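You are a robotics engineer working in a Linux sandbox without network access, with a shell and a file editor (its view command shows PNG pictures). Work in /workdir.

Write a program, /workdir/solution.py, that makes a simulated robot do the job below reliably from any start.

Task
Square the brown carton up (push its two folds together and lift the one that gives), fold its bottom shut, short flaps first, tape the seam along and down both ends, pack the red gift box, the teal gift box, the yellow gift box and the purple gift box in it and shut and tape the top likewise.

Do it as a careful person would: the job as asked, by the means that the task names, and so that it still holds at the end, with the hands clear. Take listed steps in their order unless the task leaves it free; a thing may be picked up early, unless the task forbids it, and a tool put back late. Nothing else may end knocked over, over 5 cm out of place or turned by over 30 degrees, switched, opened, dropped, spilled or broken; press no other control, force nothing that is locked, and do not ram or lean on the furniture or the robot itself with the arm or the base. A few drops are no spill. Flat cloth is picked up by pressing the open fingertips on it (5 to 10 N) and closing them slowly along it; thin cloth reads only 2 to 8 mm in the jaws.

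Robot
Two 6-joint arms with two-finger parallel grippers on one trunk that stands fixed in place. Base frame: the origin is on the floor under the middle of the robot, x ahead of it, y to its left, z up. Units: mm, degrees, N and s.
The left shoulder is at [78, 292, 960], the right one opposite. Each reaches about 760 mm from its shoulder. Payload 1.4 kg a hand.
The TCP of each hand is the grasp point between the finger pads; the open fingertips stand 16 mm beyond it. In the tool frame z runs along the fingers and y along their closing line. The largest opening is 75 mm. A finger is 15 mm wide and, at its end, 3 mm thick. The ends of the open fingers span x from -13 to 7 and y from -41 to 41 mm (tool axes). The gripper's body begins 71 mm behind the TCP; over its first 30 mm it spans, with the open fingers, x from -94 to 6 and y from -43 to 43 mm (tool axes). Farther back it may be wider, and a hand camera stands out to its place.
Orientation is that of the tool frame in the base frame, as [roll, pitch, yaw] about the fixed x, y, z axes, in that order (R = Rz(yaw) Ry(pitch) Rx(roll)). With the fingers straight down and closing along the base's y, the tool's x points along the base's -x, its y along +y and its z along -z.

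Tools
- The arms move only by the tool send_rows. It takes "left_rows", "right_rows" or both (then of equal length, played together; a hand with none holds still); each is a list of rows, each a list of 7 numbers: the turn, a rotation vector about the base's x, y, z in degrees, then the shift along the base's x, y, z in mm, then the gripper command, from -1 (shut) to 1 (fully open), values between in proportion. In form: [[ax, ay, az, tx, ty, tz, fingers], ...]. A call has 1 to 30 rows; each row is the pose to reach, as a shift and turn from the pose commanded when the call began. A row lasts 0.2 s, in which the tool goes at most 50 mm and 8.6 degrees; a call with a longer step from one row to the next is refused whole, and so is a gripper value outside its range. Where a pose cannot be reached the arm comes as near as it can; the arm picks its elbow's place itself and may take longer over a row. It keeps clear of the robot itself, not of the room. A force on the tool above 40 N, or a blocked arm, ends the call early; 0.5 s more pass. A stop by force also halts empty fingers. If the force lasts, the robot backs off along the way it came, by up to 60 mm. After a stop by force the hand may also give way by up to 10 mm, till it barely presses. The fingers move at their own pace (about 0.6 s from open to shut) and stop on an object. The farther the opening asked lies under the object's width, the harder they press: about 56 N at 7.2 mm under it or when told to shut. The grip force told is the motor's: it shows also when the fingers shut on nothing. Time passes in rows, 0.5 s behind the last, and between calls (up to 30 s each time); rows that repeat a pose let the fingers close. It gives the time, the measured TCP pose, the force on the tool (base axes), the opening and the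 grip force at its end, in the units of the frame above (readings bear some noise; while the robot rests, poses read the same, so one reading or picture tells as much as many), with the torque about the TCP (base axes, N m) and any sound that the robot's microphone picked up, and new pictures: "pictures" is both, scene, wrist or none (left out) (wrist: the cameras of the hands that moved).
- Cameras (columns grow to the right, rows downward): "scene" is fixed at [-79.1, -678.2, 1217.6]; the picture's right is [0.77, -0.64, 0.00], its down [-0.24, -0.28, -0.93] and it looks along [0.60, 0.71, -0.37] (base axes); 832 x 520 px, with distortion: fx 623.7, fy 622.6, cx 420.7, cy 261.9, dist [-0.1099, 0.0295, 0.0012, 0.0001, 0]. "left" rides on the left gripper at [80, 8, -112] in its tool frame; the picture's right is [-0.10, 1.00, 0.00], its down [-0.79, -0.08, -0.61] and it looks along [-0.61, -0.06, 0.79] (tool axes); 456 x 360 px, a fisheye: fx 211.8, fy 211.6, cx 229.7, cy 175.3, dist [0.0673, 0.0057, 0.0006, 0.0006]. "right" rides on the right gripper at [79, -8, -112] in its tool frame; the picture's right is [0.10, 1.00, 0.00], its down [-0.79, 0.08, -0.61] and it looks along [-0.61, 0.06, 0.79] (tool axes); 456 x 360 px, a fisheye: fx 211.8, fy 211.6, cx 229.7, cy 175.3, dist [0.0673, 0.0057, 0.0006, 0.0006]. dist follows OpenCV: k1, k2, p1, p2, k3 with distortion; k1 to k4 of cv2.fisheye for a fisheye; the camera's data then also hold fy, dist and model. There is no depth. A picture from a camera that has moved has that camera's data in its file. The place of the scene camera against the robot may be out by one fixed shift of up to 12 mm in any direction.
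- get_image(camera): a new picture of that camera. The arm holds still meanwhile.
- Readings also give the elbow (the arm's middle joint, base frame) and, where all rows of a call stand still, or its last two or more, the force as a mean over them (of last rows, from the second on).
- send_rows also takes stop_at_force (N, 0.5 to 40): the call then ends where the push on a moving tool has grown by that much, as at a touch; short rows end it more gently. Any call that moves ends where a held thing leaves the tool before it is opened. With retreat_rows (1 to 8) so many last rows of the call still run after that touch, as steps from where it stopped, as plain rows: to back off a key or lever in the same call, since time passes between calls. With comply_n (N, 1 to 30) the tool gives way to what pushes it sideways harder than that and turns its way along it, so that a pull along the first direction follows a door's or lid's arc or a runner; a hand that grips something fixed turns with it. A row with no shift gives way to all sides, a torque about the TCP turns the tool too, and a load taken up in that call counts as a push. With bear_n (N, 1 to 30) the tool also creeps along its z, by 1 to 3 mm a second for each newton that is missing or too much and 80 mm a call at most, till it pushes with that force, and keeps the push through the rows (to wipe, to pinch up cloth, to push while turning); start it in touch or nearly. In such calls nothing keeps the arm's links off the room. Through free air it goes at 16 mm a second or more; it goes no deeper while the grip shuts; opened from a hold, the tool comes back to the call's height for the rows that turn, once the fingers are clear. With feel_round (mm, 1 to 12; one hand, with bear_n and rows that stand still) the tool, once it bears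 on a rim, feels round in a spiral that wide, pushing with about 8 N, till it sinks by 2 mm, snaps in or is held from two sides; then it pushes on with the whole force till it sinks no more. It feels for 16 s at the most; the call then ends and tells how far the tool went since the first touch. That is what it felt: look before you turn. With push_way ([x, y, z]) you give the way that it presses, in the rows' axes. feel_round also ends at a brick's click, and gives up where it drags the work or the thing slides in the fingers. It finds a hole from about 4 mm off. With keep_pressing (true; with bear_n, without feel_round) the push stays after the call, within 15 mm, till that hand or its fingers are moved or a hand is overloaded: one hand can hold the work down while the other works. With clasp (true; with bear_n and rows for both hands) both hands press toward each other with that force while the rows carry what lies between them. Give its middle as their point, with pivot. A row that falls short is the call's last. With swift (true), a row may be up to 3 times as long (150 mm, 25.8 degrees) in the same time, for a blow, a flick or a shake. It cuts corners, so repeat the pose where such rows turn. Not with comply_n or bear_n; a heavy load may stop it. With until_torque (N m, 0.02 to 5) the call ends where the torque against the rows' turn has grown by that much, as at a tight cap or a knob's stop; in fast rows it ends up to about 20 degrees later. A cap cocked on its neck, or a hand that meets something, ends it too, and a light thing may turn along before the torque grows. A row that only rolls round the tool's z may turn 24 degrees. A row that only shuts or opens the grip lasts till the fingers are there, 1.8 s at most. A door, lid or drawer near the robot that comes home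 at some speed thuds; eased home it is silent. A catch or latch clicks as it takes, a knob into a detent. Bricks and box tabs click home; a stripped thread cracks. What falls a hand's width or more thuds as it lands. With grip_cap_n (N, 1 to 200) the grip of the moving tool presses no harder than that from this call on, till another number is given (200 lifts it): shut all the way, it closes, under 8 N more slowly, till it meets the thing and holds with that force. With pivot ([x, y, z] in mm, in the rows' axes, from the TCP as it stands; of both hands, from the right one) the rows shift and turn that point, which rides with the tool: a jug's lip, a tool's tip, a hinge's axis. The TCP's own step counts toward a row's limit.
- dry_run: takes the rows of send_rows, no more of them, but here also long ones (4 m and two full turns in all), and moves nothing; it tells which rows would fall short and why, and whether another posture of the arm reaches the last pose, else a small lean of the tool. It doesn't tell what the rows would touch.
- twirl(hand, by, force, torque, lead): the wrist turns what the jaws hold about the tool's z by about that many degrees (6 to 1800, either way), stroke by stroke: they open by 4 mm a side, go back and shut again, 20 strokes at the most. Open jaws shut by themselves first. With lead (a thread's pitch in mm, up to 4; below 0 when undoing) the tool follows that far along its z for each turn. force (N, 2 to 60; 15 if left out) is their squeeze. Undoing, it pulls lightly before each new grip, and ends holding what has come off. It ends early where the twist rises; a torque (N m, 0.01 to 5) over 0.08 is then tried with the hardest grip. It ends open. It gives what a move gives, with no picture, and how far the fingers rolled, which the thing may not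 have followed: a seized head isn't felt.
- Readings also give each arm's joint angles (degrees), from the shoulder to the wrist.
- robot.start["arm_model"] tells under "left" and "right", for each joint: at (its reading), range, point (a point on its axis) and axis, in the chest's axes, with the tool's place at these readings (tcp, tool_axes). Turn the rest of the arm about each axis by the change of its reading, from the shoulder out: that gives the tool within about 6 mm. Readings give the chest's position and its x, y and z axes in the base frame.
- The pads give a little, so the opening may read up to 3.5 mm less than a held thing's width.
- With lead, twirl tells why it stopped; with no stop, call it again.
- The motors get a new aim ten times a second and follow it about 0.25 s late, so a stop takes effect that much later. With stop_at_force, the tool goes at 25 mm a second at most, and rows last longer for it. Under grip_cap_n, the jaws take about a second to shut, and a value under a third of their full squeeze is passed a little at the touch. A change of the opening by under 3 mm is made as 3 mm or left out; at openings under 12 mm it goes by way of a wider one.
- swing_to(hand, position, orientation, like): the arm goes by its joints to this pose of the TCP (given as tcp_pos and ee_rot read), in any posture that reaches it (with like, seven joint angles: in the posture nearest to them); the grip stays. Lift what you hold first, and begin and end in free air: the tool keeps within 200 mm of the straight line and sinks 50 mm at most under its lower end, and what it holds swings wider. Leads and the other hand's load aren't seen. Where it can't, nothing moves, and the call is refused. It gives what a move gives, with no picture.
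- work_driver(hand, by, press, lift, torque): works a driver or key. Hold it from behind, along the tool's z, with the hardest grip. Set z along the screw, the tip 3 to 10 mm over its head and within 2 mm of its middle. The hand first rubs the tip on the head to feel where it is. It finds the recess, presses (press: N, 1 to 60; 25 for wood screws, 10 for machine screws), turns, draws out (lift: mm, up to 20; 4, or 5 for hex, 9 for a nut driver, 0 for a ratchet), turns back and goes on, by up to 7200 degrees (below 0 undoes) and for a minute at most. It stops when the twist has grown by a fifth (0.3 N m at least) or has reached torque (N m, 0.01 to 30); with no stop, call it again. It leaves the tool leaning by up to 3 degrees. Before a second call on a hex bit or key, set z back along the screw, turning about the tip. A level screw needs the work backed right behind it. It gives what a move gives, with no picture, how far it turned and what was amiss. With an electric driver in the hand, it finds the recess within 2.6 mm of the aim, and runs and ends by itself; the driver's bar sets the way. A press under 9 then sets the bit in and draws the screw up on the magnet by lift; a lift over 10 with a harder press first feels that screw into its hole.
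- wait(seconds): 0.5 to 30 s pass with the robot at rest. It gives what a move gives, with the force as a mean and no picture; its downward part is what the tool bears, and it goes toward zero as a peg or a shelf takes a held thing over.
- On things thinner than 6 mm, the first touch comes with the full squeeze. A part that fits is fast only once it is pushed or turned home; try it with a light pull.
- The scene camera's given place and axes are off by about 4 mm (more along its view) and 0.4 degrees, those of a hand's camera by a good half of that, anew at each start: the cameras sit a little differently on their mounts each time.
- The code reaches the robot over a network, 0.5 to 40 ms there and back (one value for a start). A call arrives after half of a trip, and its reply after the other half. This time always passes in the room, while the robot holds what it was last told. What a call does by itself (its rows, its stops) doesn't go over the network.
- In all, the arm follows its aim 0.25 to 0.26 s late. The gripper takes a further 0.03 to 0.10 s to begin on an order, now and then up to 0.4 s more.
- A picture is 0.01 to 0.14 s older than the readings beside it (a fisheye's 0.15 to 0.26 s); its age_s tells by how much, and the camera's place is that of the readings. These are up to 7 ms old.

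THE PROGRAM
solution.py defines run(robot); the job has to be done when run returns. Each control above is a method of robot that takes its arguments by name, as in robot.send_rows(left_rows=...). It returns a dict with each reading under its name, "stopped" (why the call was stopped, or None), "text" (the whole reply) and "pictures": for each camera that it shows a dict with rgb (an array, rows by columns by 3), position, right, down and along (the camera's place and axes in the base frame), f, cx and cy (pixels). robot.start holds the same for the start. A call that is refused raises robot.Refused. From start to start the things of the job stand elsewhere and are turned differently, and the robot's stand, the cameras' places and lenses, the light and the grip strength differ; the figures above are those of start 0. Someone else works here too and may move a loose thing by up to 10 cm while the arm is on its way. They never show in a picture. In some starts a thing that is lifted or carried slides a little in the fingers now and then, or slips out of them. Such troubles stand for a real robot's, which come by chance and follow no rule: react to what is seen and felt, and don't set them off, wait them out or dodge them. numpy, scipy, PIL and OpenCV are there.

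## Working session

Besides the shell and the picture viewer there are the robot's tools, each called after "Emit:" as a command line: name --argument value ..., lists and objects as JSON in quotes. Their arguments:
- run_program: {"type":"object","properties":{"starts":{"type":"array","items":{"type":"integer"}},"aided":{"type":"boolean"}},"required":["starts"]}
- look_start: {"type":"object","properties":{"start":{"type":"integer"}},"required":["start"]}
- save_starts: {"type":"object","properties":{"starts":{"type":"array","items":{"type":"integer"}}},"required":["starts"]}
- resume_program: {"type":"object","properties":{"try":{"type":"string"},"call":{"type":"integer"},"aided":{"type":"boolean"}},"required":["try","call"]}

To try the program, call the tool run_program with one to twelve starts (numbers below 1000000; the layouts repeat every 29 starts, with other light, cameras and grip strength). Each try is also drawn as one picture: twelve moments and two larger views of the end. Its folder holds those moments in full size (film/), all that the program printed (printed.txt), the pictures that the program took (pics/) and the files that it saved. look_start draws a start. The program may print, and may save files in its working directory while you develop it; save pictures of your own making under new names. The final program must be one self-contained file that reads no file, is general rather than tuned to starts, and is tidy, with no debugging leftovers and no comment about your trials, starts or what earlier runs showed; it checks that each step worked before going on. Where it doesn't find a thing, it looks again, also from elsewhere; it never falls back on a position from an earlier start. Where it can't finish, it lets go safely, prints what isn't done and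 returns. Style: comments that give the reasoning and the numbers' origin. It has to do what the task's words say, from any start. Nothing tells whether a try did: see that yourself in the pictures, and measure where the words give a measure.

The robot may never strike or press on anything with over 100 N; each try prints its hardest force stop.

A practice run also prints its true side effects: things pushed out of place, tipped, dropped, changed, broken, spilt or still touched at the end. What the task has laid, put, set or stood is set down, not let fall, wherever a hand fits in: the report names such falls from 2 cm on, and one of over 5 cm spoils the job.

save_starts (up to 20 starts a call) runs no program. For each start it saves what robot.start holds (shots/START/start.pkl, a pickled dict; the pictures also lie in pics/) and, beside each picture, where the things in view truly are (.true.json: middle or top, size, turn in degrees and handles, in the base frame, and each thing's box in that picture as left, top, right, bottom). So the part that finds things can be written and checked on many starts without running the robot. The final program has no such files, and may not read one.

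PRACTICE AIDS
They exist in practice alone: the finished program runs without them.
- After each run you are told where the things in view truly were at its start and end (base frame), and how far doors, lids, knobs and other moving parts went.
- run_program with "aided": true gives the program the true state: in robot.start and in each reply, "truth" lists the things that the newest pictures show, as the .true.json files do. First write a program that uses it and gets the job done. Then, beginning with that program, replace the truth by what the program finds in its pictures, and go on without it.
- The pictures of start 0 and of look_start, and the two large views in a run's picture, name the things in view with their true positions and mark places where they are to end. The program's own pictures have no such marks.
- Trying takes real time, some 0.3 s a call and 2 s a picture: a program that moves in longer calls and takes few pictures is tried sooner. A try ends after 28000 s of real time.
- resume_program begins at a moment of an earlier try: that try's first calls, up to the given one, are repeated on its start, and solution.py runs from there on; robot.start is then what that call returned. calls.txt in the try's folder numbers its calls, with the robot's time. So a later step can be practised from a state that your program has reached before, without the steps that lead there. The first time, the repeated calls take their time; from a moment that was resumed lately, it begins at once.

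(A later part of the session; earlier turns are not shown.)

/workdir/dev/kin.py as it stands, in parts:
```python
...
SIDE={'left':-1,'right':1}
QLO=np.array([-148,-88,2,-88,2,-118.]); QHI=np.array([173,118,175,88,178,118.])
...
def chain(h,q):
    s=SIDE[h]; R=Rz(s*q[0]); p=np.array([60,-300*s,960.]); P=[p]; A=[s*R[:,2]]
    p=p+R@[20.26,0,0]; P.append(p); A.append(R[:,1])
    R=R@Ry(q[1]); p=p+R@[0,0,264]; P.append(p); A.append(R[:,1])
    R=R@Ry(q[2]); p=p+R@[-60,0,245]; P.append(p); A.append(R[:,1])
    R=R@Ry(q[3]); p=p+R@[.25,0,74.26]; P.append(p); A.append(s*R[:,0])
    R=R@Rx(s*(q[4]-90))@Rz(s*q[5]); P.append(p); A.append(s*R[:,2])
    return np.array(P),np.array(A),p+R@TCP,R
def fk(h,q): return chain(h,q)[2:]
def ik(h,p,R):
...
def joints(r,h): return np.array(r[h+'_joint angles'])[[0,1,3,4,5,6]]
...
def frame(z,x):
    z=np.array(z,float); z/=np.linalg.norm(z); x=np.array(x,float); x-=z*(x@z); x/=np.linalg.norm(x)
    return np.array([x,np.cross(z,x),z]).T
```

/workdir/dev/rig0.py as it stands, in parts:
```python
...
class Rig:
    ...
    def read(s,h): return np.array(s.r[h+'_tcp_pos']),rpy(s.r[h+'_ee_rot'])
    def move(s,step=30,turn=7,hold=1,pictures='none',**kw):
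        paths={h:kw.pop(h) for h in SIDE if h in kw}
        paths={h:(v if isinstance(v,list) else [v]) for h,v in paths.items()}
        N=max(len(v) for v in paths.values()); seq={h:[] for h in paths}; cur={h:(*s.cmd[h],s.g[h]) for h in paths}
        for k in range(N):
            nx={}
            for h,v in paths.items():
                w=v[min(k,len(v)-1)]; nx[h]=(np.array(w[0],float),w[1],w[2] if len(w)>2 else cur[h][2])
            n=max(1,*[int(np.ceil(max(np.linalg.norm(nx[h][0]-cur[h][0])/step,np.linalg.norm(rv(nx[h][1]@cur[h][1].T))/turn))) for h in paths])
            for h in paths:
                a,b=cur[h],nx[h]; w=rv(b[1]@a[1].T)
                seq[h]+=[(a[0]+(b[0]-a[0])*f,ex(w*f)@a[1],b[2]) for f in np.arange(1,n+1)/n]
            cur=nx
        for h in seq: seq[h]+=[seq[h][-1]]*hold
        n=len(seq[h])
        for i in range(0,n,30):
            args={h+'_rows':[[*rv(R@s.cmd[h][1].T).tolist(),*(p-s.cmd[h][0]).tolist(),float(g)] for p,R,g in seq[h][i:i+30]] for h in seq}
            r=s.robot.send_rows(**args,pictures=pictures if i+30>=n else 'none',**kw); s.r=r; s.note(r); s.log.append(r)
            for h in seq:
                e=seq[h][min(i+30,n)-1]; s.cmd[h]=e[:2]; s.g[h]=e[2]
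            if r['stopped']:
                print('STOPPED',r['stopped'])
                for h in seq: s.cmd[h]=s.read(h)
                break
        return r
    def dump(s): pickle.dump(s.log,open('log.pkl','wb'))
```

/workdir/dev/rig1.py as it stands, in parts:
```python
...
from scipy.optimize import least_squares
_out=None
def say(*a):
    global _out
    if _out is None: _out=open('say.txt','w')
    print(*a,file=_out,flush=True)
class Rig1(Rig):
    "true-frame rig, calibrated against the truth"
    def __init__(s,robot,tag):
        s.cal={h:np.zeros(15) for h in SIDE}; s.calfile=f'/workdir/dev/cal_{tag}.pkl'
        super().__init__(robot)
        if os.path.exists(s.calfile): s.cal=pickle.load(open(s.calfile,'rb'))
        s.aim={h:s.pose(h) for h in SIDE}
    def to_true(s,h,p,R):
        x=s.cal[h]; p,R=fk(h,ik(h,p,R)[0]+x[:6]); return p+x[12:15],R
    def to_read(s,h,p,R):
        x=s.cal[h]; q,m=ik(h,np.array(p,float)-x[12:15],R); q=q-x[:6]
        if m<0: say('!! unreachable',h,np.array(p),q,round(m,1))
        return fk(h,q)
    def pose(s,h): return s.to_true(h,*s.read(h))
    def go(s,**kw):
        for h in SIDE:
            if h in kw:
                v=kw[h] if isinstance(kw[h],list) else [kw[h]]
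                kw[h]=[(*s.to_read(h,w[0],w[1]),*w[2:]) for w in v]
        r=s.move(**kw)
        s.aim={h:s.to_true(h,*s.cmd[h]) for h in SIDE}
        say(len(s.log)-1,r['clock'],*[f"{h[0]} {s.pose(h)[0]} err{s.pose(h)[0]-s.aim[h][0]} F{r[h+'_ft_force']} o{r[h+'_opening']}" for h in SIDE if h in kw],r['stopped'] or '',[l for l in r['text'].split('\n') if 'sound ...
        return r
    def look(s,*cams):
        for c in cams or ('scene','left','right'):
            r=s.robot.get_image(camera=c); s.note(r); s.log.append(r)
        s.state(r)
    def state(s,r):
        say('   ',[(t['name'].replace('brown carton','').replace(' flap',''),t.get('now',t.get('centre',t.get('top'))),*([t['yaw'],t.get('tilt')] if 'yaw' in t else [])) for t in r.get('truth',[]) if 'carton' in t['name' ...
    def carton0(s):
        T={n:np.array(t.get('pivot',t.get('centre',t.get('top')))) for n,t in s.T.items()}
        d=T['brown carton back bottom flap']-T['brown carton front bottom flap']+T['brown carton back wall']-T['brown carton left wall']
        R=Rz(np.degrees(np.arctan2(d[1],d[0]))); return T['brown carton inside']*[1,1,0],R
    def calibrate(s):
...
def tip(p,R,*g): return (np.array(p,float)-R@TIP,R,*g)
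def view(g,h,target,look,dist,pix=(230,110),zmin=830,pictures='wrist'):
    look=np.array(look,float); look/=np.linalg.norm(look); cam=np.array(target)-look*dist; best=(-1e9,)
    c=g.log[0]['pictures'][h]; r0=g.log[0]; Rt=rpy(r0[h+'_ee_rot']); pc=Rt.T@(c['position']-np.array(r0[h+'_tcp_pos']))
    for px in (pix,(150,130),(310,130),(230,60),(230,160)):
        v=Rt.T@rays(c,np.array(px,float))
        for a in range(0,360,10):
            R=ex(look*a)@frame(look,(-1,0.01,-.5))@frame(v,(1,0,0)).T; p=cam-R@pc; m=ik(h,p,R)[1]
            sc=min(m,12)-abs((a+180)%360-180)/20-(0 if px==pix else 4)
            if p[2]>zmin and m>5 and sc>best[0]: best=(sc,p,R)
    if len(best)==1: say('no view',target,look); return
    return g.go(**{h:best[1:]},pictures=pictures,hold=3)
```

Emit:
run_program --starts '[13]' --aided true

```text
start 13: the program ran to its end; ended at 61 s after 49 calls; force stops 1, the hardest at 40 N; side effects: carton left is still touched; picture: runs/007_start13/film.png
truly, at the start (base frame, mm): red gift box middle [582.0, 63.0, 786.0], turned 108.0 degrees; brown carton inside top [475.0, -165.0, 818.0], turned -90.0 degrees; teal gift box middle [557.0, 160.0, 786.0], turned 100.0 degrees; yellow gift box middle [485.0, 38.0, 786.0], turned 102.0 degrees; purple gift box middle [460.0, 135.0, 786.0], turned 110.0 degrees; brown carton left bottom flap middle [435.0, -130.0, 748.0], turned to 0.0 degrees (shut 90.0, open 0.0); brown carton front bottom flap middle [431.0, -165.0, 742.0], turned to 0.0 degrees (shut 90.0, open 0.0); brown carton back bottom flap middle [431.0, -315.0, 751.0], turned to 0.0 degrees (shut 90.0, open 0.0); gift board middle [521.0, 99.0, 744.0], turned 105.0 degrees; brown carton left wall middle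 [520.0, -130.0, 748.0], turned to 2.0 degrees (shut 90.0, open 0.0); brown carton right bottom flap middle [435.0, -350.0, 744.0], turned to -0.0 degrees (shut 90.0, open 0.0); brown carton back wall middle [520.0, -315.0, 751.0], turned to 178.0 degrees (shut 90.0, open 0.0); brown carton right wall middle [520.0, -350.0, 744.0], turned to 2.0 degrees (shut 90.0, open 0.0); brown carton left top flap middle [605.0, -130.0, 748.0], turned to 0.0 degrees (shut 90.0, open 0.0); brown carton front top flap middle [609.0, -165.0, 742.0], turned to 0.0 degrees (shut 90.0, open 0.0); brown carton back top flap middle [609.0, -315.0, 751.0], turned to 0.0 degrees (shut 90.0, open 0.0)
truly, at the end (base frame, mm): brown carton middle [516.0, -130.0, 746.0], turned -94.0 degrees; red gift box middle [590.0, 70.0, 786.0], turned 115.0 degrees; brown carton inside top [471.0, -129.0, 822.0], turned -94.0 degrees; teal gift box middle [559.0, 163.0, 786.0], turned 100.0 degrees; yellow gift box middle [544.0, 21.0, 786.0], turned 153.0 degrees; purple gift box middle [462.0, 140.0, 786.0], turned 109.0 degrees; brown carton left wall middle [518.0, -95.0, 753.0], turned to 2.0 degrees (shut 90.0, open 0.0); brown carton left top flap middle [603.0, -102.0, 753.0], turned to 0.0 degrees (shut 90.0, open 0.0); brown carton left bottom flap middle [434.0, -89.0, 753.0], turned to 0.1 degrees (shut 90.0, open 0.0); brown carton front top flap middle [604.0, -137.0, 746.0], turned to -0.0 degrees (shut 90.0, open 0.0); brown carton front bottom flap middle [427.0, -123.0, 746.0], turned to 0.0 degrees (shut 90.0, open 0.0); gift board middle [522.0, 103.0, 744.0], turned 104.0 degrees; red tape gun middle [439.0, -405.0, 774.0], turned 36.0 degrees; brown carton back wall middle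 [504.0, -280.0, 749.0], turned to 178.0 degrees (shut 90.0, open 0.0); brown carton right top flap middle [586.0, -321.0, 742.0], turned to 0.0 degrees (shut 90.0, open 0.0); brown carton back top flap middle [593.0, -286.0, 749.0], turned to 0.0 degrees (shut 90.0, open 0.0)
truly, parts that move: brown carton left bottom flap turns from 90 (shut) to 0 (open) degrees: 0 at the start, 0 to 0.1 on the way, 0.1 at the end; brown carton front bottom flap turns from 90 (shut) to 0 (open) degrees: 0 at the start, 0 to 0 on the way, 0 at the end; brown carton back bottom flap turns from 90 (shut) to 0 (open) degrees: 0 at the start, 0 to 0.4 on the way, 0.4 at the end; brown carton left wall turns from 90 (shut) to 0 (open) degrees: 2 at the start, 2 to 2 on the way, 2 at the end; brown carton right bottom flap turns from 90 (shut) to 0 (open) degrees: -0 at the start, -0 to -0 on the way, 0 at the end; brown carton back wall turns from 90 (shut) to 0 (open) degrees: 178 at the start, 178 to 178 on the way, 178 at the end; brown carton right wall turns from 90 (shut) to 0 (open) degrees: 2 at the start, 2 to 2 on the way, 2 at the end; brown carton left top flap turns from 90 (shut) to 0 (open) degrees: 0 at the start, 0 to 0 on the way, 0 at the end
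STOPPED stopped in row 7 (right hand): the force on the tool passed its limit at 40 N (the readings are from after the stop); the commanded pose is now the measured one
```

```bash
cd /workdir; cut -c1-330 runs/007_start13/say.txt; GAMMA=0.8 python3 dev/mont.py L right 1 6 3 620
```

```text
1 2.9 r [ 417.49 -449.56  960.49] err[-2.51  0.44  0.49] F[0.3, 0.9, -0.8] o75.0  
2 6.1 r [ 504.17 -491.5   877.23] err[-1.37  0.12  1.56] F[-3.4, -0.4, -0.7] o75.0  
3 8.6 r [ 692.6  -517.29  861.35] err[-2.65 -1.21  1.56] F[-3.0, 1.6, -0.8] o75.0  
4 10.0 r [ 685.53 -515.55  852.88] err[60.35 22.51  0.6 ] F[0.5, 0.3, -0.9] o75.0  
5 11.9 r [ 687.28 -538.3   842.34] err[61.45 21.54  9.91] F[-4.2, 1.8, 0.1] o75.0  
6 13.3 r [ 691.49 -545.02  876.7 ] err[72.1   5.61  5.95] F[0.0, -0.5, 1.7] o74.9  
!! unreachable left [513.37 -38.78 914.07] [34.71 68.59 14.78 70.98 92.33 34.63] -1.6
!! unreachable right [ 517.46 -442.23  914.95] [-22.18  69.06  12.84  95.19  71.46 -16.4 ] -10.0
7 14.6 l [297.5  133.35 974.87] err[-213.4   170.55   61.88] F[-1.1, 0.0, -0.6] o0.0 r [ 675.57 -541.27  846.38] err[ 164.34 -101.69  -65.87] F[-14.6, 3.1, 2.9] o0.0  
8 16.5 l [299.32 131.55 869.02] err[0. 0. 0.] F[-0.6, -0.3, -2.1] o0.0 r [ 711.79 -562.58  812.77] err[0. 0. 0.] F[-2.6, -0.4, 2.5] o9.8 stopped in row 7 (right hand): the force on the tool passed its limit at 40 N (the readings are from after the stop); the commanded pose is now the measured one 
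11 30.4 l [520.56 -47.59 777.38] err[ 7.19 -8.81 18.3 ] F[-2.9, 1.6, 2.4] o0.0 r [ 530.23 -456.06  770.49] err[ 12.77 -13.82  10.54] F[4.6, -4.0, 2.5] o0.0  
12 31.7 l [520.92 -47.37 771.49] err[ 7.55 -8.59 17.41] F[-0.5, -0.4, 1.4] o0.0 r [ 530.1  -456.04  769.85] err[ 12.65 -13.81  14.9 ] F[4.2, -3.9, 4.5] o0.0  
13 33.0 l [520.   -46.8  768.05] err[ 6.63 -8.02 18.97] F[0.0, -0.8, 3.1] o0.0 r [ 530.39 -456.04  769.32] err[ 12.93 -13.8   19.37] F[3.3, -4.1, 4.4] o0.0  
14 34.4 l [520.1  -46.8  767.75] err[ 6.73 -8.02 23.67] F[0.2, 0.3, 4.1] o0.0 r [ 530.49 -456.33  769.1 ] err[ 13.03 -14.1   24.15] F[1.2, -2.3, 6.1] o0.0  
15 35.9 l [520.59 -47.06 766.67] err[ 7.23 -8.29 32.59] F[-2.0, 0.9, 5.9] o0.0 r [ 530.89 -456.44  768.  ] err[ 13.44 -14.2   33.05] F[-0.3, -2.6, 9.5] o0.0  
16 37.6 l [520.5  -46.97 767.17] err[ 7.13 -8.19 18.1 ] F[1.0, -1.3, 3.0] o0.0 r [ 530.08 -456.12  769.61] err[ 12.63 -13.88  19.65] F[4.3, -3.3, 5.7] o0.0  
    [('', [515.0, -131.0, 745.0], -93.0, 2), (' inside', [470.0, -131.0, 822.0], -93.0, None), (' left wall', 2.0), ('red tape gun', [456.0, -416.0, 776.0], 1.0, 2), (' left top', 0.0), (' left bottom', 0.1), (' front bottom', -0.0), (' back wall', 178.0), (' back top', 0.0), (' right bottom', 0.0)]
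20 39.3 l [519.13 -49.76 767.64] err[ 5.77 -0.98 16.56] F[-6.2, 4.8, 3.4] o0.0 r [ 529.66 -455.    769.56] err[ 12.2  -22.76  16.61] F[2.1, -6.2, 4.1] o0.0  
21 40.8 l [519.33 -49.85 767.94] err[ 5.97 -1.07 16.87] F[-3.1, 2.8, 3.6] o0.0 r [ 529.7  -454.8   769.63] err[ 12.24 -29.57  16.67] F[2.2, -6.5, 3.1] o0.0  
22 42.4 l [519.33 -49.75 767.94] err[ 5.97 -0.97 16.87] F[-4.0, 2.7, 4.7] o0.0 r [ 530.08 -454.43  769.77] err[ 12.62 -36.2   16.82] F[0.8, -9.5, 4.4] o0.0  
    [('', [515.0, -131.0, 745.0], -93.0, 2), (' inside', [470.0, -131.0, 822.0], -93.0, None), (' left wall', 2.0), ('red tape gun', [455.0, -415.0, 775.0], 1.0, 3), (' left top', 0.0), (' left bottom', 0.1), (' front bottom', -0.0), (' back wall', 178.0), (' back top', 0.0), (' right bottom', 0.0)]
26 43.5 r [ 528.69 -453.84  770.59] err[ 11.23 -38.68   8.85] F[1.0, -8.4, 2.6] o0.0  
27 44.6 r [ 527.24 -450.58  776.04] err[  9.78 -36.53   2.57] F[1.3, -7.1, -0.2] o0.0  
    [('', [515.0, -130.0, 745.0], -94.0, 2), (' inside', [470.0, -130.0, 822.0], -94.0, None), (' left wall', 2.0), ('red tape gun', [454.0, -411.0, 778.0], 0.0, 6), (' left top', 0.0), (' left bottom', 0.1), (' front bottom', -0.0), (' back wall', 178.0), (' back top', 0.0), (' right bottom', 0.0)]
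30 46.0 r [ 518.35 -407.42  793.62] err[ 0.89  1.38 -2.8 ] F[3.4, -1.5, -0.3] o0.0  
31 47.3 r [ 517.1  -399.72  813.83] err[-0.36 -0.07 -4.29] F[1.8, -0.6, -0.7] o0.0  
    [('', [515.0, -130.0, 745.0], -94.0, 2), (' inside', [471.0, -129.0, 822.0], -94.0, None), (' left wall', 2.0), ('red tape gun', [439.0, -405.0, 774.0], 36.0, 6), (' left top', 0.0), (' left bottom', 0.1), (' right top', 0.0), (' front bottom', 0.0), (' back wall', 178.0), (' back top', 0.0), (' right bottom', 0.0)]
34 49.0 r [ 514.12 -376.73  845.11] err[-3.34  2.5  -1.77] F[1.3, -0.6, -0.6] o0.0  
35 50.7 r [ 515.33 -350.09  867.92] err[-2.13  1.97 -1.45] F[1.6, -0.3, 0.7] o0.0  
    [('', [515.0, -130.0, 746.0], -94.0, 2), (' inside', [471.0, -129.0, 822.0], -94.0, None), (' left wall', 2.0), (' left top', 0.0), (' left bottom', 0.1), ('red tape gun', [439.0, -405.0, 774.0], 36.0, 6), (' front top', 0.0), (' front bottom', 0.0), (' back wall', 178.0), (' right top', 0.0), (' back top', 0.0)]
38 52.5 r [ 515.09 -316.57  882.63] err[-2.37  3.44 -1.43] F[2.6, -0.1, -0.1] o0.0  
39 54.2 r [ 514.67 -282.38  888.97] err[-2.79  2.85 -0.98] F[2.9, -1.3, -1.0] o0.0  
    [('', [516.0, -130.0, 746.0], -94.0, 2), (' inside', [471.0, -129.0, 822.0], -94.0, None), (' left wall', 2.0), (' left top', 0.0), (' left bottom', 0.1), (' front top', -0.0), (' front bottom', 0.0), (' back wall', 178.0), (' back top', 0.0), ('red tape gun', [439.0, -405.0, 774.0], 36.0, 6), (' right top', 0.0)]
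42 55.7 r [ 515.6  -258.36  888.72] err[-1.86  3.36 -0.05] F[1.9, -0.8, 0.4] o0.0  
43 57.2 r [ 514.51 -234.24  883.71] err[-2.94  4.52  0.19] F[3.0, 0.4, 0.0] o0.0  
    [('', [516.0, -130.0, 746.0], -94.0, 2), (' inside', [471.0, -129.0, 822.0], -94.0, None), (' left wall', 2.0), (' left top', 0.0), (' left bottom', 0.1), (' front top', -0.0), (' front bottom', 0.0), (' back wall', 178.0), (' back top', 0.0), (' back bottom', 0.4), (' right top', 0.0)]
46 60.8 r [ 515.37 -334.69  918.02] err[-2.09  5.55  3.07] F[5.5, -0.2, 1.0] o0.0  
    [('', [516.0, -130.0, 746.0], -94.0, 2), (' inside', [471.0, -129.0, 822.0], -94.0, None), (' left wall', 2.0), (' left top', 0.0), (' left bottom', 0.1), (' front top', -0.0), (' front bottom', 0.0), ('red tape gun', [439.0, -405.0, 774.0], 36.0, 6), (' back wall', 178.0), (' right top', 0.0), (' back top', 0.0)]
/workdir/runs/007_start13 4
```

View /workdir/dev/z.png

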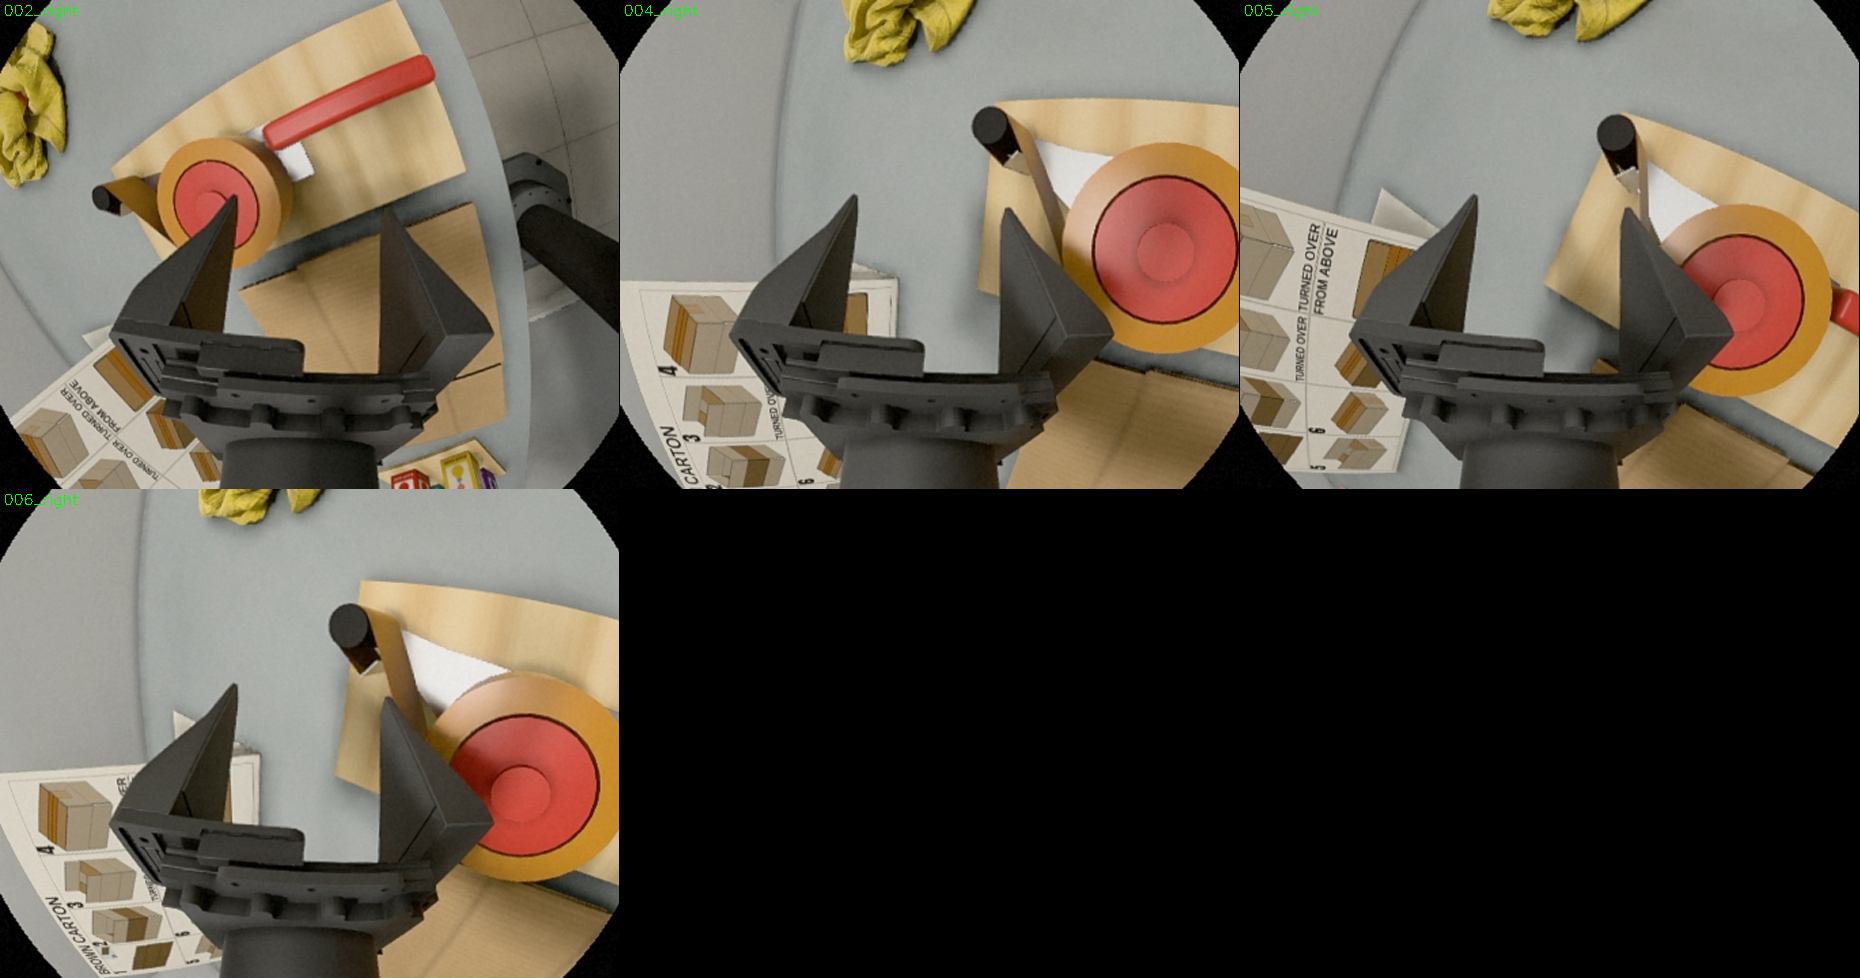

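```bash
cd /workdir; python3 - <<'E'
import pickle
L=pickle.load(open('runs/007_start13/log.pkl','rb'))
import re
for i,r in enumerate(L[:11]):
    print(i,[l for l in r['text'].split('\n') if not re.match(r'(left|right)_(tcp|ee|ft|mean|torque|open|grip|elbow)|chest|clock|left_joint',l)])
E
cat runs/007_start13/calls.txt | head -12
```

```text
0 ['right_joint angles: [26.7, 8.3, 0.0, 90.3, 81.1, 89.6, 26.6]']
1 ['right_joint angles: [-23.4, 15.8, 0.0, 89.9, 53.5, 84.4, -17.7]', "right joints allow a turn about the tool's z of: [140.0, -100.0]"]
2 ['right_joint angles: [-12.0, 47.8, 0.0, 64.7, 60.5, 110.0, -66.1]', "right joints allow a turn about the tool's z of: [190.0, -50.0]"]
3 ['right_joint angles: [-9.4, 63.5, 0.0, 55.7, 14.0, 114.2, -93.2]', "right joints allow a turn about the tool's z of: [210.0, -20.0]"]
4 ['right_joint angles: [-10.7, 58.5, 0.0, 69.2, 5.0, 110.2, -115.4]', 'right hand out of reach, approached as far as the arm can: row 4 (row 4: joint 6 at its end (1 is at the shoulder); short by 4.0 mm and 5.0 degrees)', "right joints allow a turn about the tool's z of: [240.0, 0.0]"]
5 ['right_joint angles: [-14.5, 62.8, 0.0, 56.8, 16.2, 100.3, -97.3]', "right joints allow a turn about the tool's z of: [70.0, -20.0]"]
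6 ['right_joint angles: [-14.1, 75.1, 0.0, 21.2, 41.9, 103.8, -74.6]', 'right hand out of reach, approached as far as the arm can: row 4 (row 4: the arm is stretched; short by 2.0 mm and 6.0 degrees)', "right joints allow a turn about the tool's z of: [0.0, 0.0]"]
7 ['right_joint angles: [-14.0, 77.2, 0.0, 21.2, 45.5, 104.7, -73.7]', 'right hand out of reach, approached as far as the arm can: row 1 (row 1: the arm is stretched; short by 10.0 mm and 6.0 degrees)', "left joints allow a turn about the tool's z of: [150.0, -90.0]", "right joints allow a turn about the tool's z of: [0.0, -40.0]"]
8 ['right_joint angles: [-14.3, 82.8, 0.0, 25.0, 23.8, 107.8, -74.2]', 'right hand out of reach, approached as far as the arm can: row 7 (row 7: the arm is stretched; short by 11.0 mm and 0.0 degrees)', "left joints allow a turn about the tool's z of: [150.0, -90.0]", "right joints allow a turn about the tool's z of: [0.0, -40.0]", 'stops so far: 1, the hardest at 40 N', 'stopped in row 7 (right hand): the force on the tool passed its limit at 40 N (the readings are from after the stop); the commanded pose is now the measured one']
9 ['right_joint angles: [-15.9, 74.1, 0.0, 25.8, 52.5, 94.6, -40.0]', "left joints allow a turn about the tool's z of: [150.0, -80.0]", "right joints allow a turn about the tool's z of: [10.0, -80.0]", 'stops so far: 1, the hardest at 40 N']
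10 ['right_joint angles: [-23.3, 65.3, 0.0, 52.7, 54.4, 70.5, -17.8]', "left joints allow a turn about the tool's z of: [150.0, -80.0]", "right joints allow a turn about the tool's z of: [140.0, -100.0]", 'stops so far: 1, the hardest at 40 N']
1 2.9 s send_rows
2 6.1 s send_rows
3 8.6 s send_rows
4 10.0 s send_rows
5 11.9 s send_rows
6 13.3 s send_rows
7 14.6 s send_rows
8 16.5 s send_rows
9 23.0 s send_rows
10 29.5 s send_rows
11 30.4 s send_rows
12 31.7 s send_rows
```

```bash
cd /workdir
python3 - <<'E'
s=open('/workdir/dev/rig1.py').read()
s=s.replace("if m<0: say('!! unreachable',h,np.array(p),q,round(m,1))","m=min(m,(q-QLO).min(),(QHI-q).min())\n        if m<1: raise Exception(f'unreachable {h} {np.array(p)} {q} {m}')")
s=s.replace("    def look(s,*cams):",'''    def joint(s,pictures='none',hold=1,**kw):
        "free move, straight in joint space"
        P={}
        for h,w in kw.items():
            a=ik(h,*s.cmd[h])[0]; b=ik(h,*s.to_read(h,w[0],w[1]))[0]; P[h]=(a,b,w[2:])
        n=max(2,*[int(max(abs(b-a).max()/6,np.linalg.norm(fk(h,a)[0]-fk(h,b)[0])/25))+1 for h,(a,b,_) in P.items()])
        return s.go(**{h:[(*s.to_true(h,*fk(h,a+(b-a)*k/n)),*e) for k in range(1,n+1)] for h,(a,b,e) in P.items()},step=45,turn=8,pictures=pictures,hold=hold)
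    def look(s,*cams):''')
s=s.replace("return g.go(**{h:best[1:]},pictures=pictures,hold=3)","return g.joint(**{h:best[1:]},pictures=pictures,hold=3)")
s=s.replace("""        say('   ',[(t['name'].replace('brown carton','').replace(' flap',''),t.get('now',t.get('centre',t.get('top'))),*([t['yaw'],t.get('tilt')] if 'yaw' in t else [])) for t in r.get('truth',[]) if 'carton' in t['name'] or 'gun' in t['name']])""",
"""        say('   ',' '.join(sorted(''.join(w[0] for w in t['name'].split()[2:]).upper().replace('F','f',0)+(f"={t['now']}" if 'now' in t else f"{np.array(t.get('centre',t.get('top'))).astype(int)}y{t.get('yaw')}t{t.get('tilt')}") for t in r.get('truth',[]) if ('carton' in t['name'] and 'inside' not in t['name']) or ('gun' in t['name'] and s.gun))))""")
s=s.replace("class Rig1(Rig):","class Rig1(Rig):\n    gun=False")
s=s.replace("""*[f"{h[0]} {s.pose(h)[0]} err{s.pose(h)[0]-s.aim[h][0]} F{r[h+'_ft_force']} o{r[h+'_opening']}" for h in SIDE if h in kw]""","""*[f"{h[0]}{I(s.pose(h)[0])} e{I(s.pose(h)[0]-s.aim[h][0])} F{I(r[h+'_ft_force'])} o{r[h+'_opening']:.0f}" for h in SIDE if h in kw]""")
s=s.replace("_out=None\n","_out=None\nI=lambda v:'('+','.join(str(int(round(x))) for x in v)+')'\n",1)
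open('/workdir/dev/rig1.py','w').write(s)
s=open('/workdir/dev/rig0.py').read()
s=s.replace("            if r['stopped']:","            for k in r:\n                if 'out of reach' in k: s.dump(); raise Exception(k+r[k])\n            if r['stopped']:")
open('/workdir/dev/rig0.py','w').write(s)
E
cat > solution.py <<'E'
import sys; sys.path.insert(0,'/workdir/dev')
from rig1 import *
def run(robot):
    g=Rig1(robot,20); g.calibrate(); o,Rc=g.carton0(); o=o+Rc@[0,44.7,0]; W=lambda u,v,z:o+Rc@[u,v,z]
    say(o,Rc[:,0],g.T['red tape gun'])
    RL=frame((.3,-.3,-1),(-1,0,0)); RR=frame((.2,.35,-1),(-1,0,0))
    g.joint(left=tip(W(-122,0,860),RL,-1),right=tip(W(272,0,860),RR,-1))
    g.go(left=tip(W(-122,0,760),RL,-1),right=tip(W(272,0,760),RR,-1),step=20)
    for z in (745,740,735):
        g.go(left=tip(W(-122,0,z),RL,-1),right=tip(W(272,0,z),RR,-1),step=5,hold=2)
    g.look()
    for u in (255,245,235):
        g.go(left=tip(W(-112-(255-u)*-1,0,737),RL,-1),right=tip(W(u,0,738),RR,-1),step=3,hold=2)
    g.look()
    for a in (5,10,20,30,45,60,75,90,100,110):
        s_,c_=np.sin(np.radians(a)),np.cos(np.radians(a)); k=max(0,1-a/40)
        g.go(right=tip(W(110+135*c_+5*s_-10*k,0,740+135*s_-5*c_),RR,-1),left=tip(W(-115+20*k,0,737),RL,-1),step=8)
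        if a in(10,30,60,90,110): g.look('scene','right')
    g.go(right=tip(W(170,0,900),RR,-1),step=8); g.look()
    g.dump()
E
```

```text
(no output)
```

Emit:
run_program --starts '[20]' --aided true

```text
start 20: the program ran to its end; ended at 89 s after 56 calls; force stops 0; side effects: none; picture: runs/008_start20/film.png
truly, at the start (base frame, mm): red gift box middle [485.0, 70.0, 786.0], turned 89.0 degrees; brown carton inside top [358.0, -156.0, 818.0], turned -84.0 degrees; teal gift box middle [492.0, 170.0, 786.0], turned 82.0 degrees; yellow gift box middle [385.0, 77.0, 786.0], turned 84.0 degrees; purple gift box middle [393.0, 177.0, 786.0], turned 91.0 degrees; brown carton left bottom flap middle [314.0, -126.0, 748.0], turned to 0.0 degrees (shut 90.0, open 0.0); brown carton front bottom flap middle [314.0, -161.0, 742.0], turned to 0.0 degrees (shut 90.0, open 0.0); brown carton left wall middle [399.0, -117.0, 748.0], turned to 2.0 degrees (shut 90.0, open 0.0); brown carton back bottom flap middle [331.0, -310.0, 751.0], turned to 0.0 degrees (shut 90.0, open 0.0); brown carton back wall middle [419.0, -301.0, 751.0], turned to 178.0 degrees (shut 90.0, open 0.0); brown carton right bottom flap middle [338.0, -345.0, 744.0], turned to -0.0 degrees (shut 90.0, open 0.0); brown carton left top flap middle [483.0, -107.0, 748.0], turned to 0.0 degrees (shut 90.0, open 0.0); brown carton front top flap middle [491.0, -142.0, 742.0], turned to 0.0 degrees (shut 90.0, open 0.0); brown carton right wall middle [423.0, -336.0, 744.0], turned to 2.0 degrees (shut 90.0, open 0.0); gift board middle [439.0, 123.0, 744.0], turned 86.0 degrees; brown carton back top flap middle [507.0, -291.0, 751.0], turned to 0.0 degrees (shut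 90.0, open 0.0)
truly, at the end (base frame, mm): brown carton middle [426.0, -128.0, 742.0], turned -71.0 degrees; red gift box middle [485.0, 70.0, 786.0], turned 89.0 degrees; brown carton inside top [384.0, -143.0, 819.0], turned -71.0 degrees; teal gift box middle [492.0, 170.0, 786.0], turned 82.0 degrees; yellow gift box middle [385.0, 77.0, 786.0], turned 84.0 degrees; purple gift box middle [392.0, 177.0, 786.0], turned 91.0 degrees; brown carton left wall middle [415.0, -95.0, 748.0], turned to 2.0 degrees (shut 90.0, open 0.0); brown carton left top flap middle [495.0, -67.0, 748.0], turned to 0.4 degrees (shut 90.0, open 0.0); brown carton left bottom flap middle [335.0, -123.0, 748.0], turned to 0.2 degrees (shut 90.0, open 0.0); gift board middle [439.0, 124.0, 744.0], turned 86.0 degrees; brown carton front top flap middle [510.0, -99.0, 742.0], turned to -0.1 degrees (shut 90.0, open 0.0); brown carton front bottom flap middle [342.0, -158.0, 742.0], turned to -0.1 degrees (shut 90.0, open 0.0); brown carton back bottom flap middle [392.0, -299.0, 751.0], turned to 0.5 degrees (shut 90.0, open 0.0); brown carton right bottom flap middle [407.0, -331.0, 744.0], turned to -0.1 degrees (shut 90.0, open 0.0); brown carton back wall middle [476.0, -270.0, 751.0], turned to 178.0 degrees (shut 90.0, open 0.0); brown carton right wall middle [487.0, -303.0, 744.0], turned to 2.0 degrees (shut 90.0, open 0.0)
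truly, parts that move: brown carton left bottom flap turns from 90 (shut) to 0 (open) degrees: 0 at the start, 0 to 0.2 on the way, 0.2 at the end; brown carton front bottom flap turns from 90 (shut) to 0 (open) degrees: 0 at the start, -0.2 to 0 on the way, -0.1 at the end; brown carton left wall turns from 90 (shut) to 0 (open) degrees: 2 at the start, 2 to 2 on the way, 2 at the end; brown carton back bottom flap turns from 90 (shut) to 0 (open) degrees: 0 at the start, 0 to 0.5 on the way, 0.5 at the end; brown carton back wall turns from 90 (shut) to 0 (open) degrees: 178 at the start, 178 to 178 on the way, 178 at the end; brown carton right bottom flap turns from 90 (shut) to 0 (open) degrees: -0 at the start, -0.2 to -0 on the way, -0.1 at the end; brown carton left top flap turns from 90 (shut) to 0 (open) degrees: 0 at the start, 0 to 0.4 on the way, 0.4 at the end; brown carton front top flap turns from 90 (shut) to 0 (open) degrees: 0 at the start, -0.1 to 0 on the way, -0.1 at the end
STOPPED stopped in row 5 (right hand): the arm was blocked (hand on something outside); the commanded pose is now the measured one
```

```bash
cd /workdir; cut -c1-250 runs/008_start20/say.txt; python3 dev/mont.py L scene 1 99 4 480
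```

```text
right [ 0.33 -1.76  1.21  2.34  1.55 -5.06 -0.07  3.02 -1.65 -0.25 -0.02 -0.06 10.96  4.03 -6.79] 0.32854432989625154
left [ -1.6    1.02   0.35  -2.91  -1.31  -1.53  -0.04  -1.8   -0.26  -0.29   0.03   0.55 -19.5   -5.06   9.37] 0.436514121343212
[ 402.43 -151.05    0.  ] [ 0.11 -0.99  0.  ] {'name': 'red tape gun', 'centre': [460.0, -529.0, 777.0], 'size': [307.0, 125.0, 58.0], 'yaw': -10.0, 'tilt': 0, 'foot_top_z': [748.0, 806.0], 'handles': [[365.0, -529.0, 777.0]]}
19 58.4 l(383,-23,876) e(-1,3,1) F(-1,1,0) o0 r(429,-426,875) e(-1,1,0) F(-5,3,-1) o0  
20 60.3 l(387,-26,780) e(2,0,6) F(2,-1,1) o0 r(432,-427,778) e(2,-1,3) F(2,0,1) o0  
21 62.0 l(386,-26,764) e(1,-1,5) F(0,0,0) o0 r(430,-427,761) e(1,0,2) F(-2,0,0) o0  
22 63.4 l(386,-26,759) e(1,0,4) F(-1,0,0) o0 r(431,-427,758) e(1,-1,4) F(-2,1,2) o0  
23 64.7 l(386,-26,757) e(2,0,7) F(-1,1,4) o0 r(431,-427,758) e(1,-1,8) F(-1,1,4) o0  
    BBF=0.0 BTF=0.0 BW=178.0 LBF=0.0 LTF=0.0 LW=2.0 RBF=-0.0 RW=2.0 [ 402 -152  742]y-84.0t0
27 66.8 l(387,-31,758) e(2,4,6) F(-1,2,1) o0 r(432,-423,758) e(4,-13,5) F(0,-3,4) o0  
28 68.5 l(388,-37,757) e(1,8,5) F(-3,5,4) o0 r(432,-417,758) e(6,-17,5) F(0,-3,3) o0  
29 70.3 l(388,-38,757) e(0,18,6) F(-2,6,6) o0 r(432,-415,758) e(7,-25,5) F(0,-6,4) o0  
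    BTF=0.0 BW=178.0 LBF=0.0 LTF=0.0 LW=2.0 RBF=-0.0 RTF=-0.0 RW=2.0 [ 403 -152  742]y-84.0t0
33 71.4 l(388,-37,758) e(1,13,6) F(1,2,7) o0 r(431,-415,759) e(5,-24,-3) F(-1,-5,0) o0  
34 72.5 l(388,-37,758) e(1,10,6) F(0,1,5) o0 r(432,-415,768) e(6,-24,-5) F(0,-5,-1) o0  
    BTF=0.0 BW=178.0 LBF=0.0 LTF=0.0 LW=2.0 RBF=-0.0 RTF=-0.0 RW=2.0 [ 403 -152  745]y-84.0t1
37 73.9 l(388,-36,758) e(2,6,6) F(0,2,4) o0 r(432,-413,791) e(7,-24,-5) F(0,-5,0) o0  
38 75.2 l(388,-36,757) e(3,1,6) F(1,1,3) o0 r(434,-409,814) e(10,-27,-4) F(-1,-3,0) o0  
    BTF=0.0 BW=178.0 LBF=0.0 LTF=0.0 LW=2.0 RBF=-0.0 RTF=-0.0 RW=2.0 [ 404 -151  758]y-83.0t9
41 77.0 l(388,-32,757) e(3,0,6) F(0,0,3) o0 r(435,-399,846) e(13,-35,-1) F(1,-6,1) o0  
42 78.7 l(388,-32,757) e(3,0,6) F(0,0,4) o0 r(442,-388,873) e(22,-51,4) F(2,-10,2) o0  
    BBF=0.0 BTF=0.0 BW=178.0 FBF=0.0 LBF=0.0 LTF=0.0 LW=2.0 RBF=-0.0 RTF=-0.0 RW=2.0 [ 407 -144  776]y-81.0t18
45 80.4 l(388,-30,757) e(3,3,5) F(0,2,4) o0 r(448,-374,894) e(32,-69,10) F(3,-12,5) o0  
46 82.2 l(388,-24,757) e(2,8,6) F(0,4,7) o0 r(465,-356,910) e(53,-85,20) F(3,-15,6) o0  
    BBF=0.0 BTF=0.0 BW=178.0 FBF=0.0 LBF=0.0 LTF=0.0 LW=2.0 RBF=-0.0 RTF=-0.0 RW=2.0 [ 415 -131  787]y-76.0t25
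49 83.7 l(387,-20,757) e(2,12,6) F(0,4,7) o0 r(480,-340,920) e(70,-93,32) F(6,-17,8) o0  
50 85.7 l(386,-11,758) e(0,0,0) F(0,0,-1) o0 r(504,-331,932) e(0,0,0) F(1,0,1) o0 stopped in row 5 (right hand): the arm was blocked (hand on something outside); the commanded pose is now the measured one 
    BTF=0.5 BW=178.0 FBF=-0.2 LBF=0.1 LTF=0.4 LW=2.0 RBF=-0.2 RTF=-0.2 RW=2.0 [ 426 -129  753]y-71.0t4
53 88.9 r(410,-318,910) e(-8,8,-5) F(-1,1,1) o0  
    BBF=0.5 BW=178.0 FBF=-0.1 FTF=-0.1 LBF=0.2 LTF=0.4 LW=2.0 RBF=-0.1 RW=2.0 [ 426 -128  742]y-71.0t0
/workdir/runs/008_start20 8
```

View /workdir/dev/z.png

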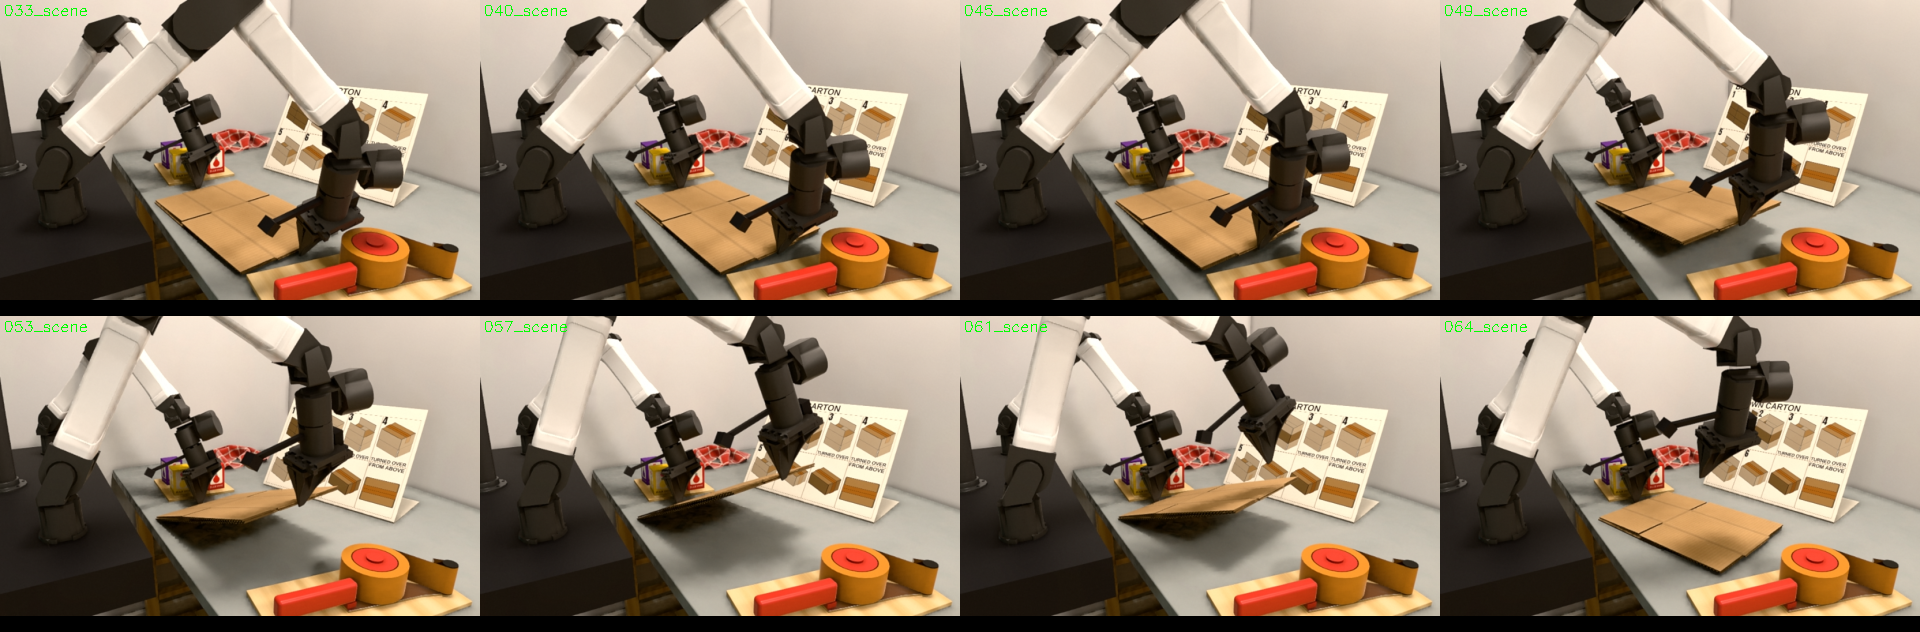

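```bash
cd /workdir/dev; python3 - <<'E'
from rig1 import *
L=pickle.load(open('../runs/008_start20/log.pkl','rb')); cal=pickle.load(open('cal_20.pkl','rb'))
o=np.array([402.43,-151.05,0]); Rc=Rz(-83.6); W=lambda u,v,z:o+Rc@[u,v,z]; RR=frame((.2,.35,-1),(-1,0,0))
for i,a in ((38,30),(41,45),(42,60),(45,75),(46,90),(49,100)):
    s_,c_=np.sin(np.radians(a)),np.cos(np.radians(a)); k=max(0,1-a/40)
    p,R=tip(W(110+135*c_+5*s_-10*k,0,740+135*s_-5*c_),RR); qc=ik('right',p-cal['right'][12:15],R)[0]-cal['right'][:6]
    r=L[i]; q=joints(r,'right'); P,A,pt,Rt=chain('right',q); F=np.array(r['right_ft_force']); T=np.array(r['right_torque'])
    tau=np.array([A[j]@(np.cross(pt-P[j],F)/1000+T) for j in range(6)])
    print((q-qc).round(1),tau.round(2),(tau/np.radians(q-qc)).round(0),T)
E
```

```text
[-1.5  0.2 -0.5 -3.6  4.  -1.4] [-1.12  0.14  0.11  0.    0.56 -0.15] [ 42.  37. -12.  -0.   8.   6.] [-0.09  0.    0.01]
[-1.9 -0.2 -0.6 -4.1  5.5 -1.7] [-2.19 -0.83 -1.44 -0.85  0.93 -0.31] [ 66. 191. 145.  12.  10.  10.] [-0.1  -0.01  0.03]
[-2.9 -0.8 -1.3 -5.6  8.1 -2.6] [-3.61 -1.39 -2.32 -1.31  1.5  -0.45] [ 72. 105. 100.  13.  11.  10.] [-0.13  0.01  0.01]
[-4.  -1.4 -2.  -6.9 11.7 -3.8] [-4.48 -2.21 -3.21 -1.61  1.91 -0.58] [65. 92. 91. 13.  9.  9.] [-0.19  0.06  0.03]
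[-4.9 -1.6 -3.  -9.7 14.9 -4.6] [-6.13 -2.78 -3.73 -1.82  2.58 -0.73] [71. 97. 71. 11. 10.  9.] [-0.25  0.01 -0.01]
[ -5.4  -2.5  -3.5 -12.1  17.3  -4.9] [-7.12 -3.76 -5.19 -2.62  2.94 -0.8 ] [76. 87. 85. 12. 10.  9.] [-0.28  0.   -0.04]
```

```bash
cd /workdir
python3 - <<'E'
s=open('/workdir/dev/rig1.py').read()
s=s.replace("""    def to_read(s,h,p,R):
        x=s.cal[h]; q,m=ik(h,np.array(p,float)-x[12:15],R); q=q-x[:6]
""","""    def to_read(s,h,p,R,F=None):
        x=s.cal[h]; q,m=ik(h,np.array(p,float)-x[12:15],R)
        if F is not None:
            P,A,pt,Rt=chain(h,q); at=pt+Rt@s.point[h]; q=q+np.degrees(np.cross(A,at-P)@np.array(F,float)/1000/KP)
        q=q-x[:6]
""")
s=s.replace("kw[h]=[(*s.to_read(h,w[0],w[1]),*w[2:]) for w in v]","kw[h]=[(*s.to_read(h,w[0],w[1],*w[3:]),*w[2:3]) for w in v]")
s=s.replace("    gun=False","    gun=False; point={'left':np.array([0,0,16.]),'right':np.array([0,0,16.])}\n    def at(s,h): p,R=s.pose(h); return p+R@s.point[h]\n    def force(s,h):\n        q=joints(s.r,h); P,A,pt,Rt=chain(h,q); J=np.cross(A,pt+Rt@s.point[h]-P)/1000; w=1/np.array([.7,.7,.7,.06,.06,.06]); tau=np.radians(ik(h,*s.cmd[h])[0]-q)*KP\n        return np.linalg.lstsq(J*w[:,None],tau*w,rcond=None)[0]")
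s=s.replace("_out=None\n","_out=None\nKP=np.array([80,80,80,10,10,10.])\n",1)
s=s.replace("""{h[0]}{I(s.pose(h)[0])} e{I(s.pose(h)[0]-s.aim[h][0])} F{I(r[h+'_ft_force'])}""","""{h[0]}{I(s.loc(s.at(h)))} F{s.force(h).round(1)}""")
s=s.replace("    def at(s,h)","    def loc(s,p): return p\n    def at(s,h)")
open('/workdir/dev/rig1.py','w').write(s)
E
cat > solution.py <<'E'
import sys; sys.path.insert(0,'/workdir/dev')
from rig1 import *
def run(robot):
    g=Rig1(robot,20); o=np.array([402.43,-151.05,0]); Rc=Rz(-83.6); W=lambda u,v,z:o+Rc@[u,v,z]; U=Rc[:,0]; Z=np.array([0,0,1.])
    g.loc=lambda p:Rc.T@(p-o)
    RL=frame((.3,-.3,-1),(-1,0,0))
    for tilt,dz in ((.0,0),(-.15,0),(.5,9),(.5,12),(.5,6)):
        RR=frame(Rc@(-tilt,.2,-1),-Rc[:,1]); say('--',tilt,dz)
        g.joint(left=tip(W(-122,0,800),RL,-1),right=tip(W(275,0,800),RR,-1))
        g.go(left=tip(W(-122,0,741),RL,-1,-3*Z),right=tip(W(275,0,741),RR,-1,-3*Z),step=10,hold=2)
        z0=g.at('right')[2]; zl=g.at('left')[2]; z=z0
        if dz:
            z=z0+dz
            for k in range(3):
                g.go(right=tip(W(275,0,z),RR,-1)); e=z0+dz-g.at('right')[2]; z+=e
                if abs(e)<.8: break
        for F in (4,10,16,22):
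            g.go(left=tip(W(-112,0,zl),RL,-1,F*U-3*Z),right=tip(W(262,0,z),RR,-1,-F*U+(Z*.3 if dz else Z*(F>5)*1.5)),step=8,hold=2)
            if g.r['stopped'] or g.loc(g.at('right'))[0]<245: break
        g.look('scene','right')
        if g.T['brown carton right wall']['now']>4: break
        g.go(left=tip(W(-125,0,zl+3),RL,-1),right=tip(W(278,0,z+3),RR,-1),step=10)
    g.dump()
E
```

```text
(no output)
```

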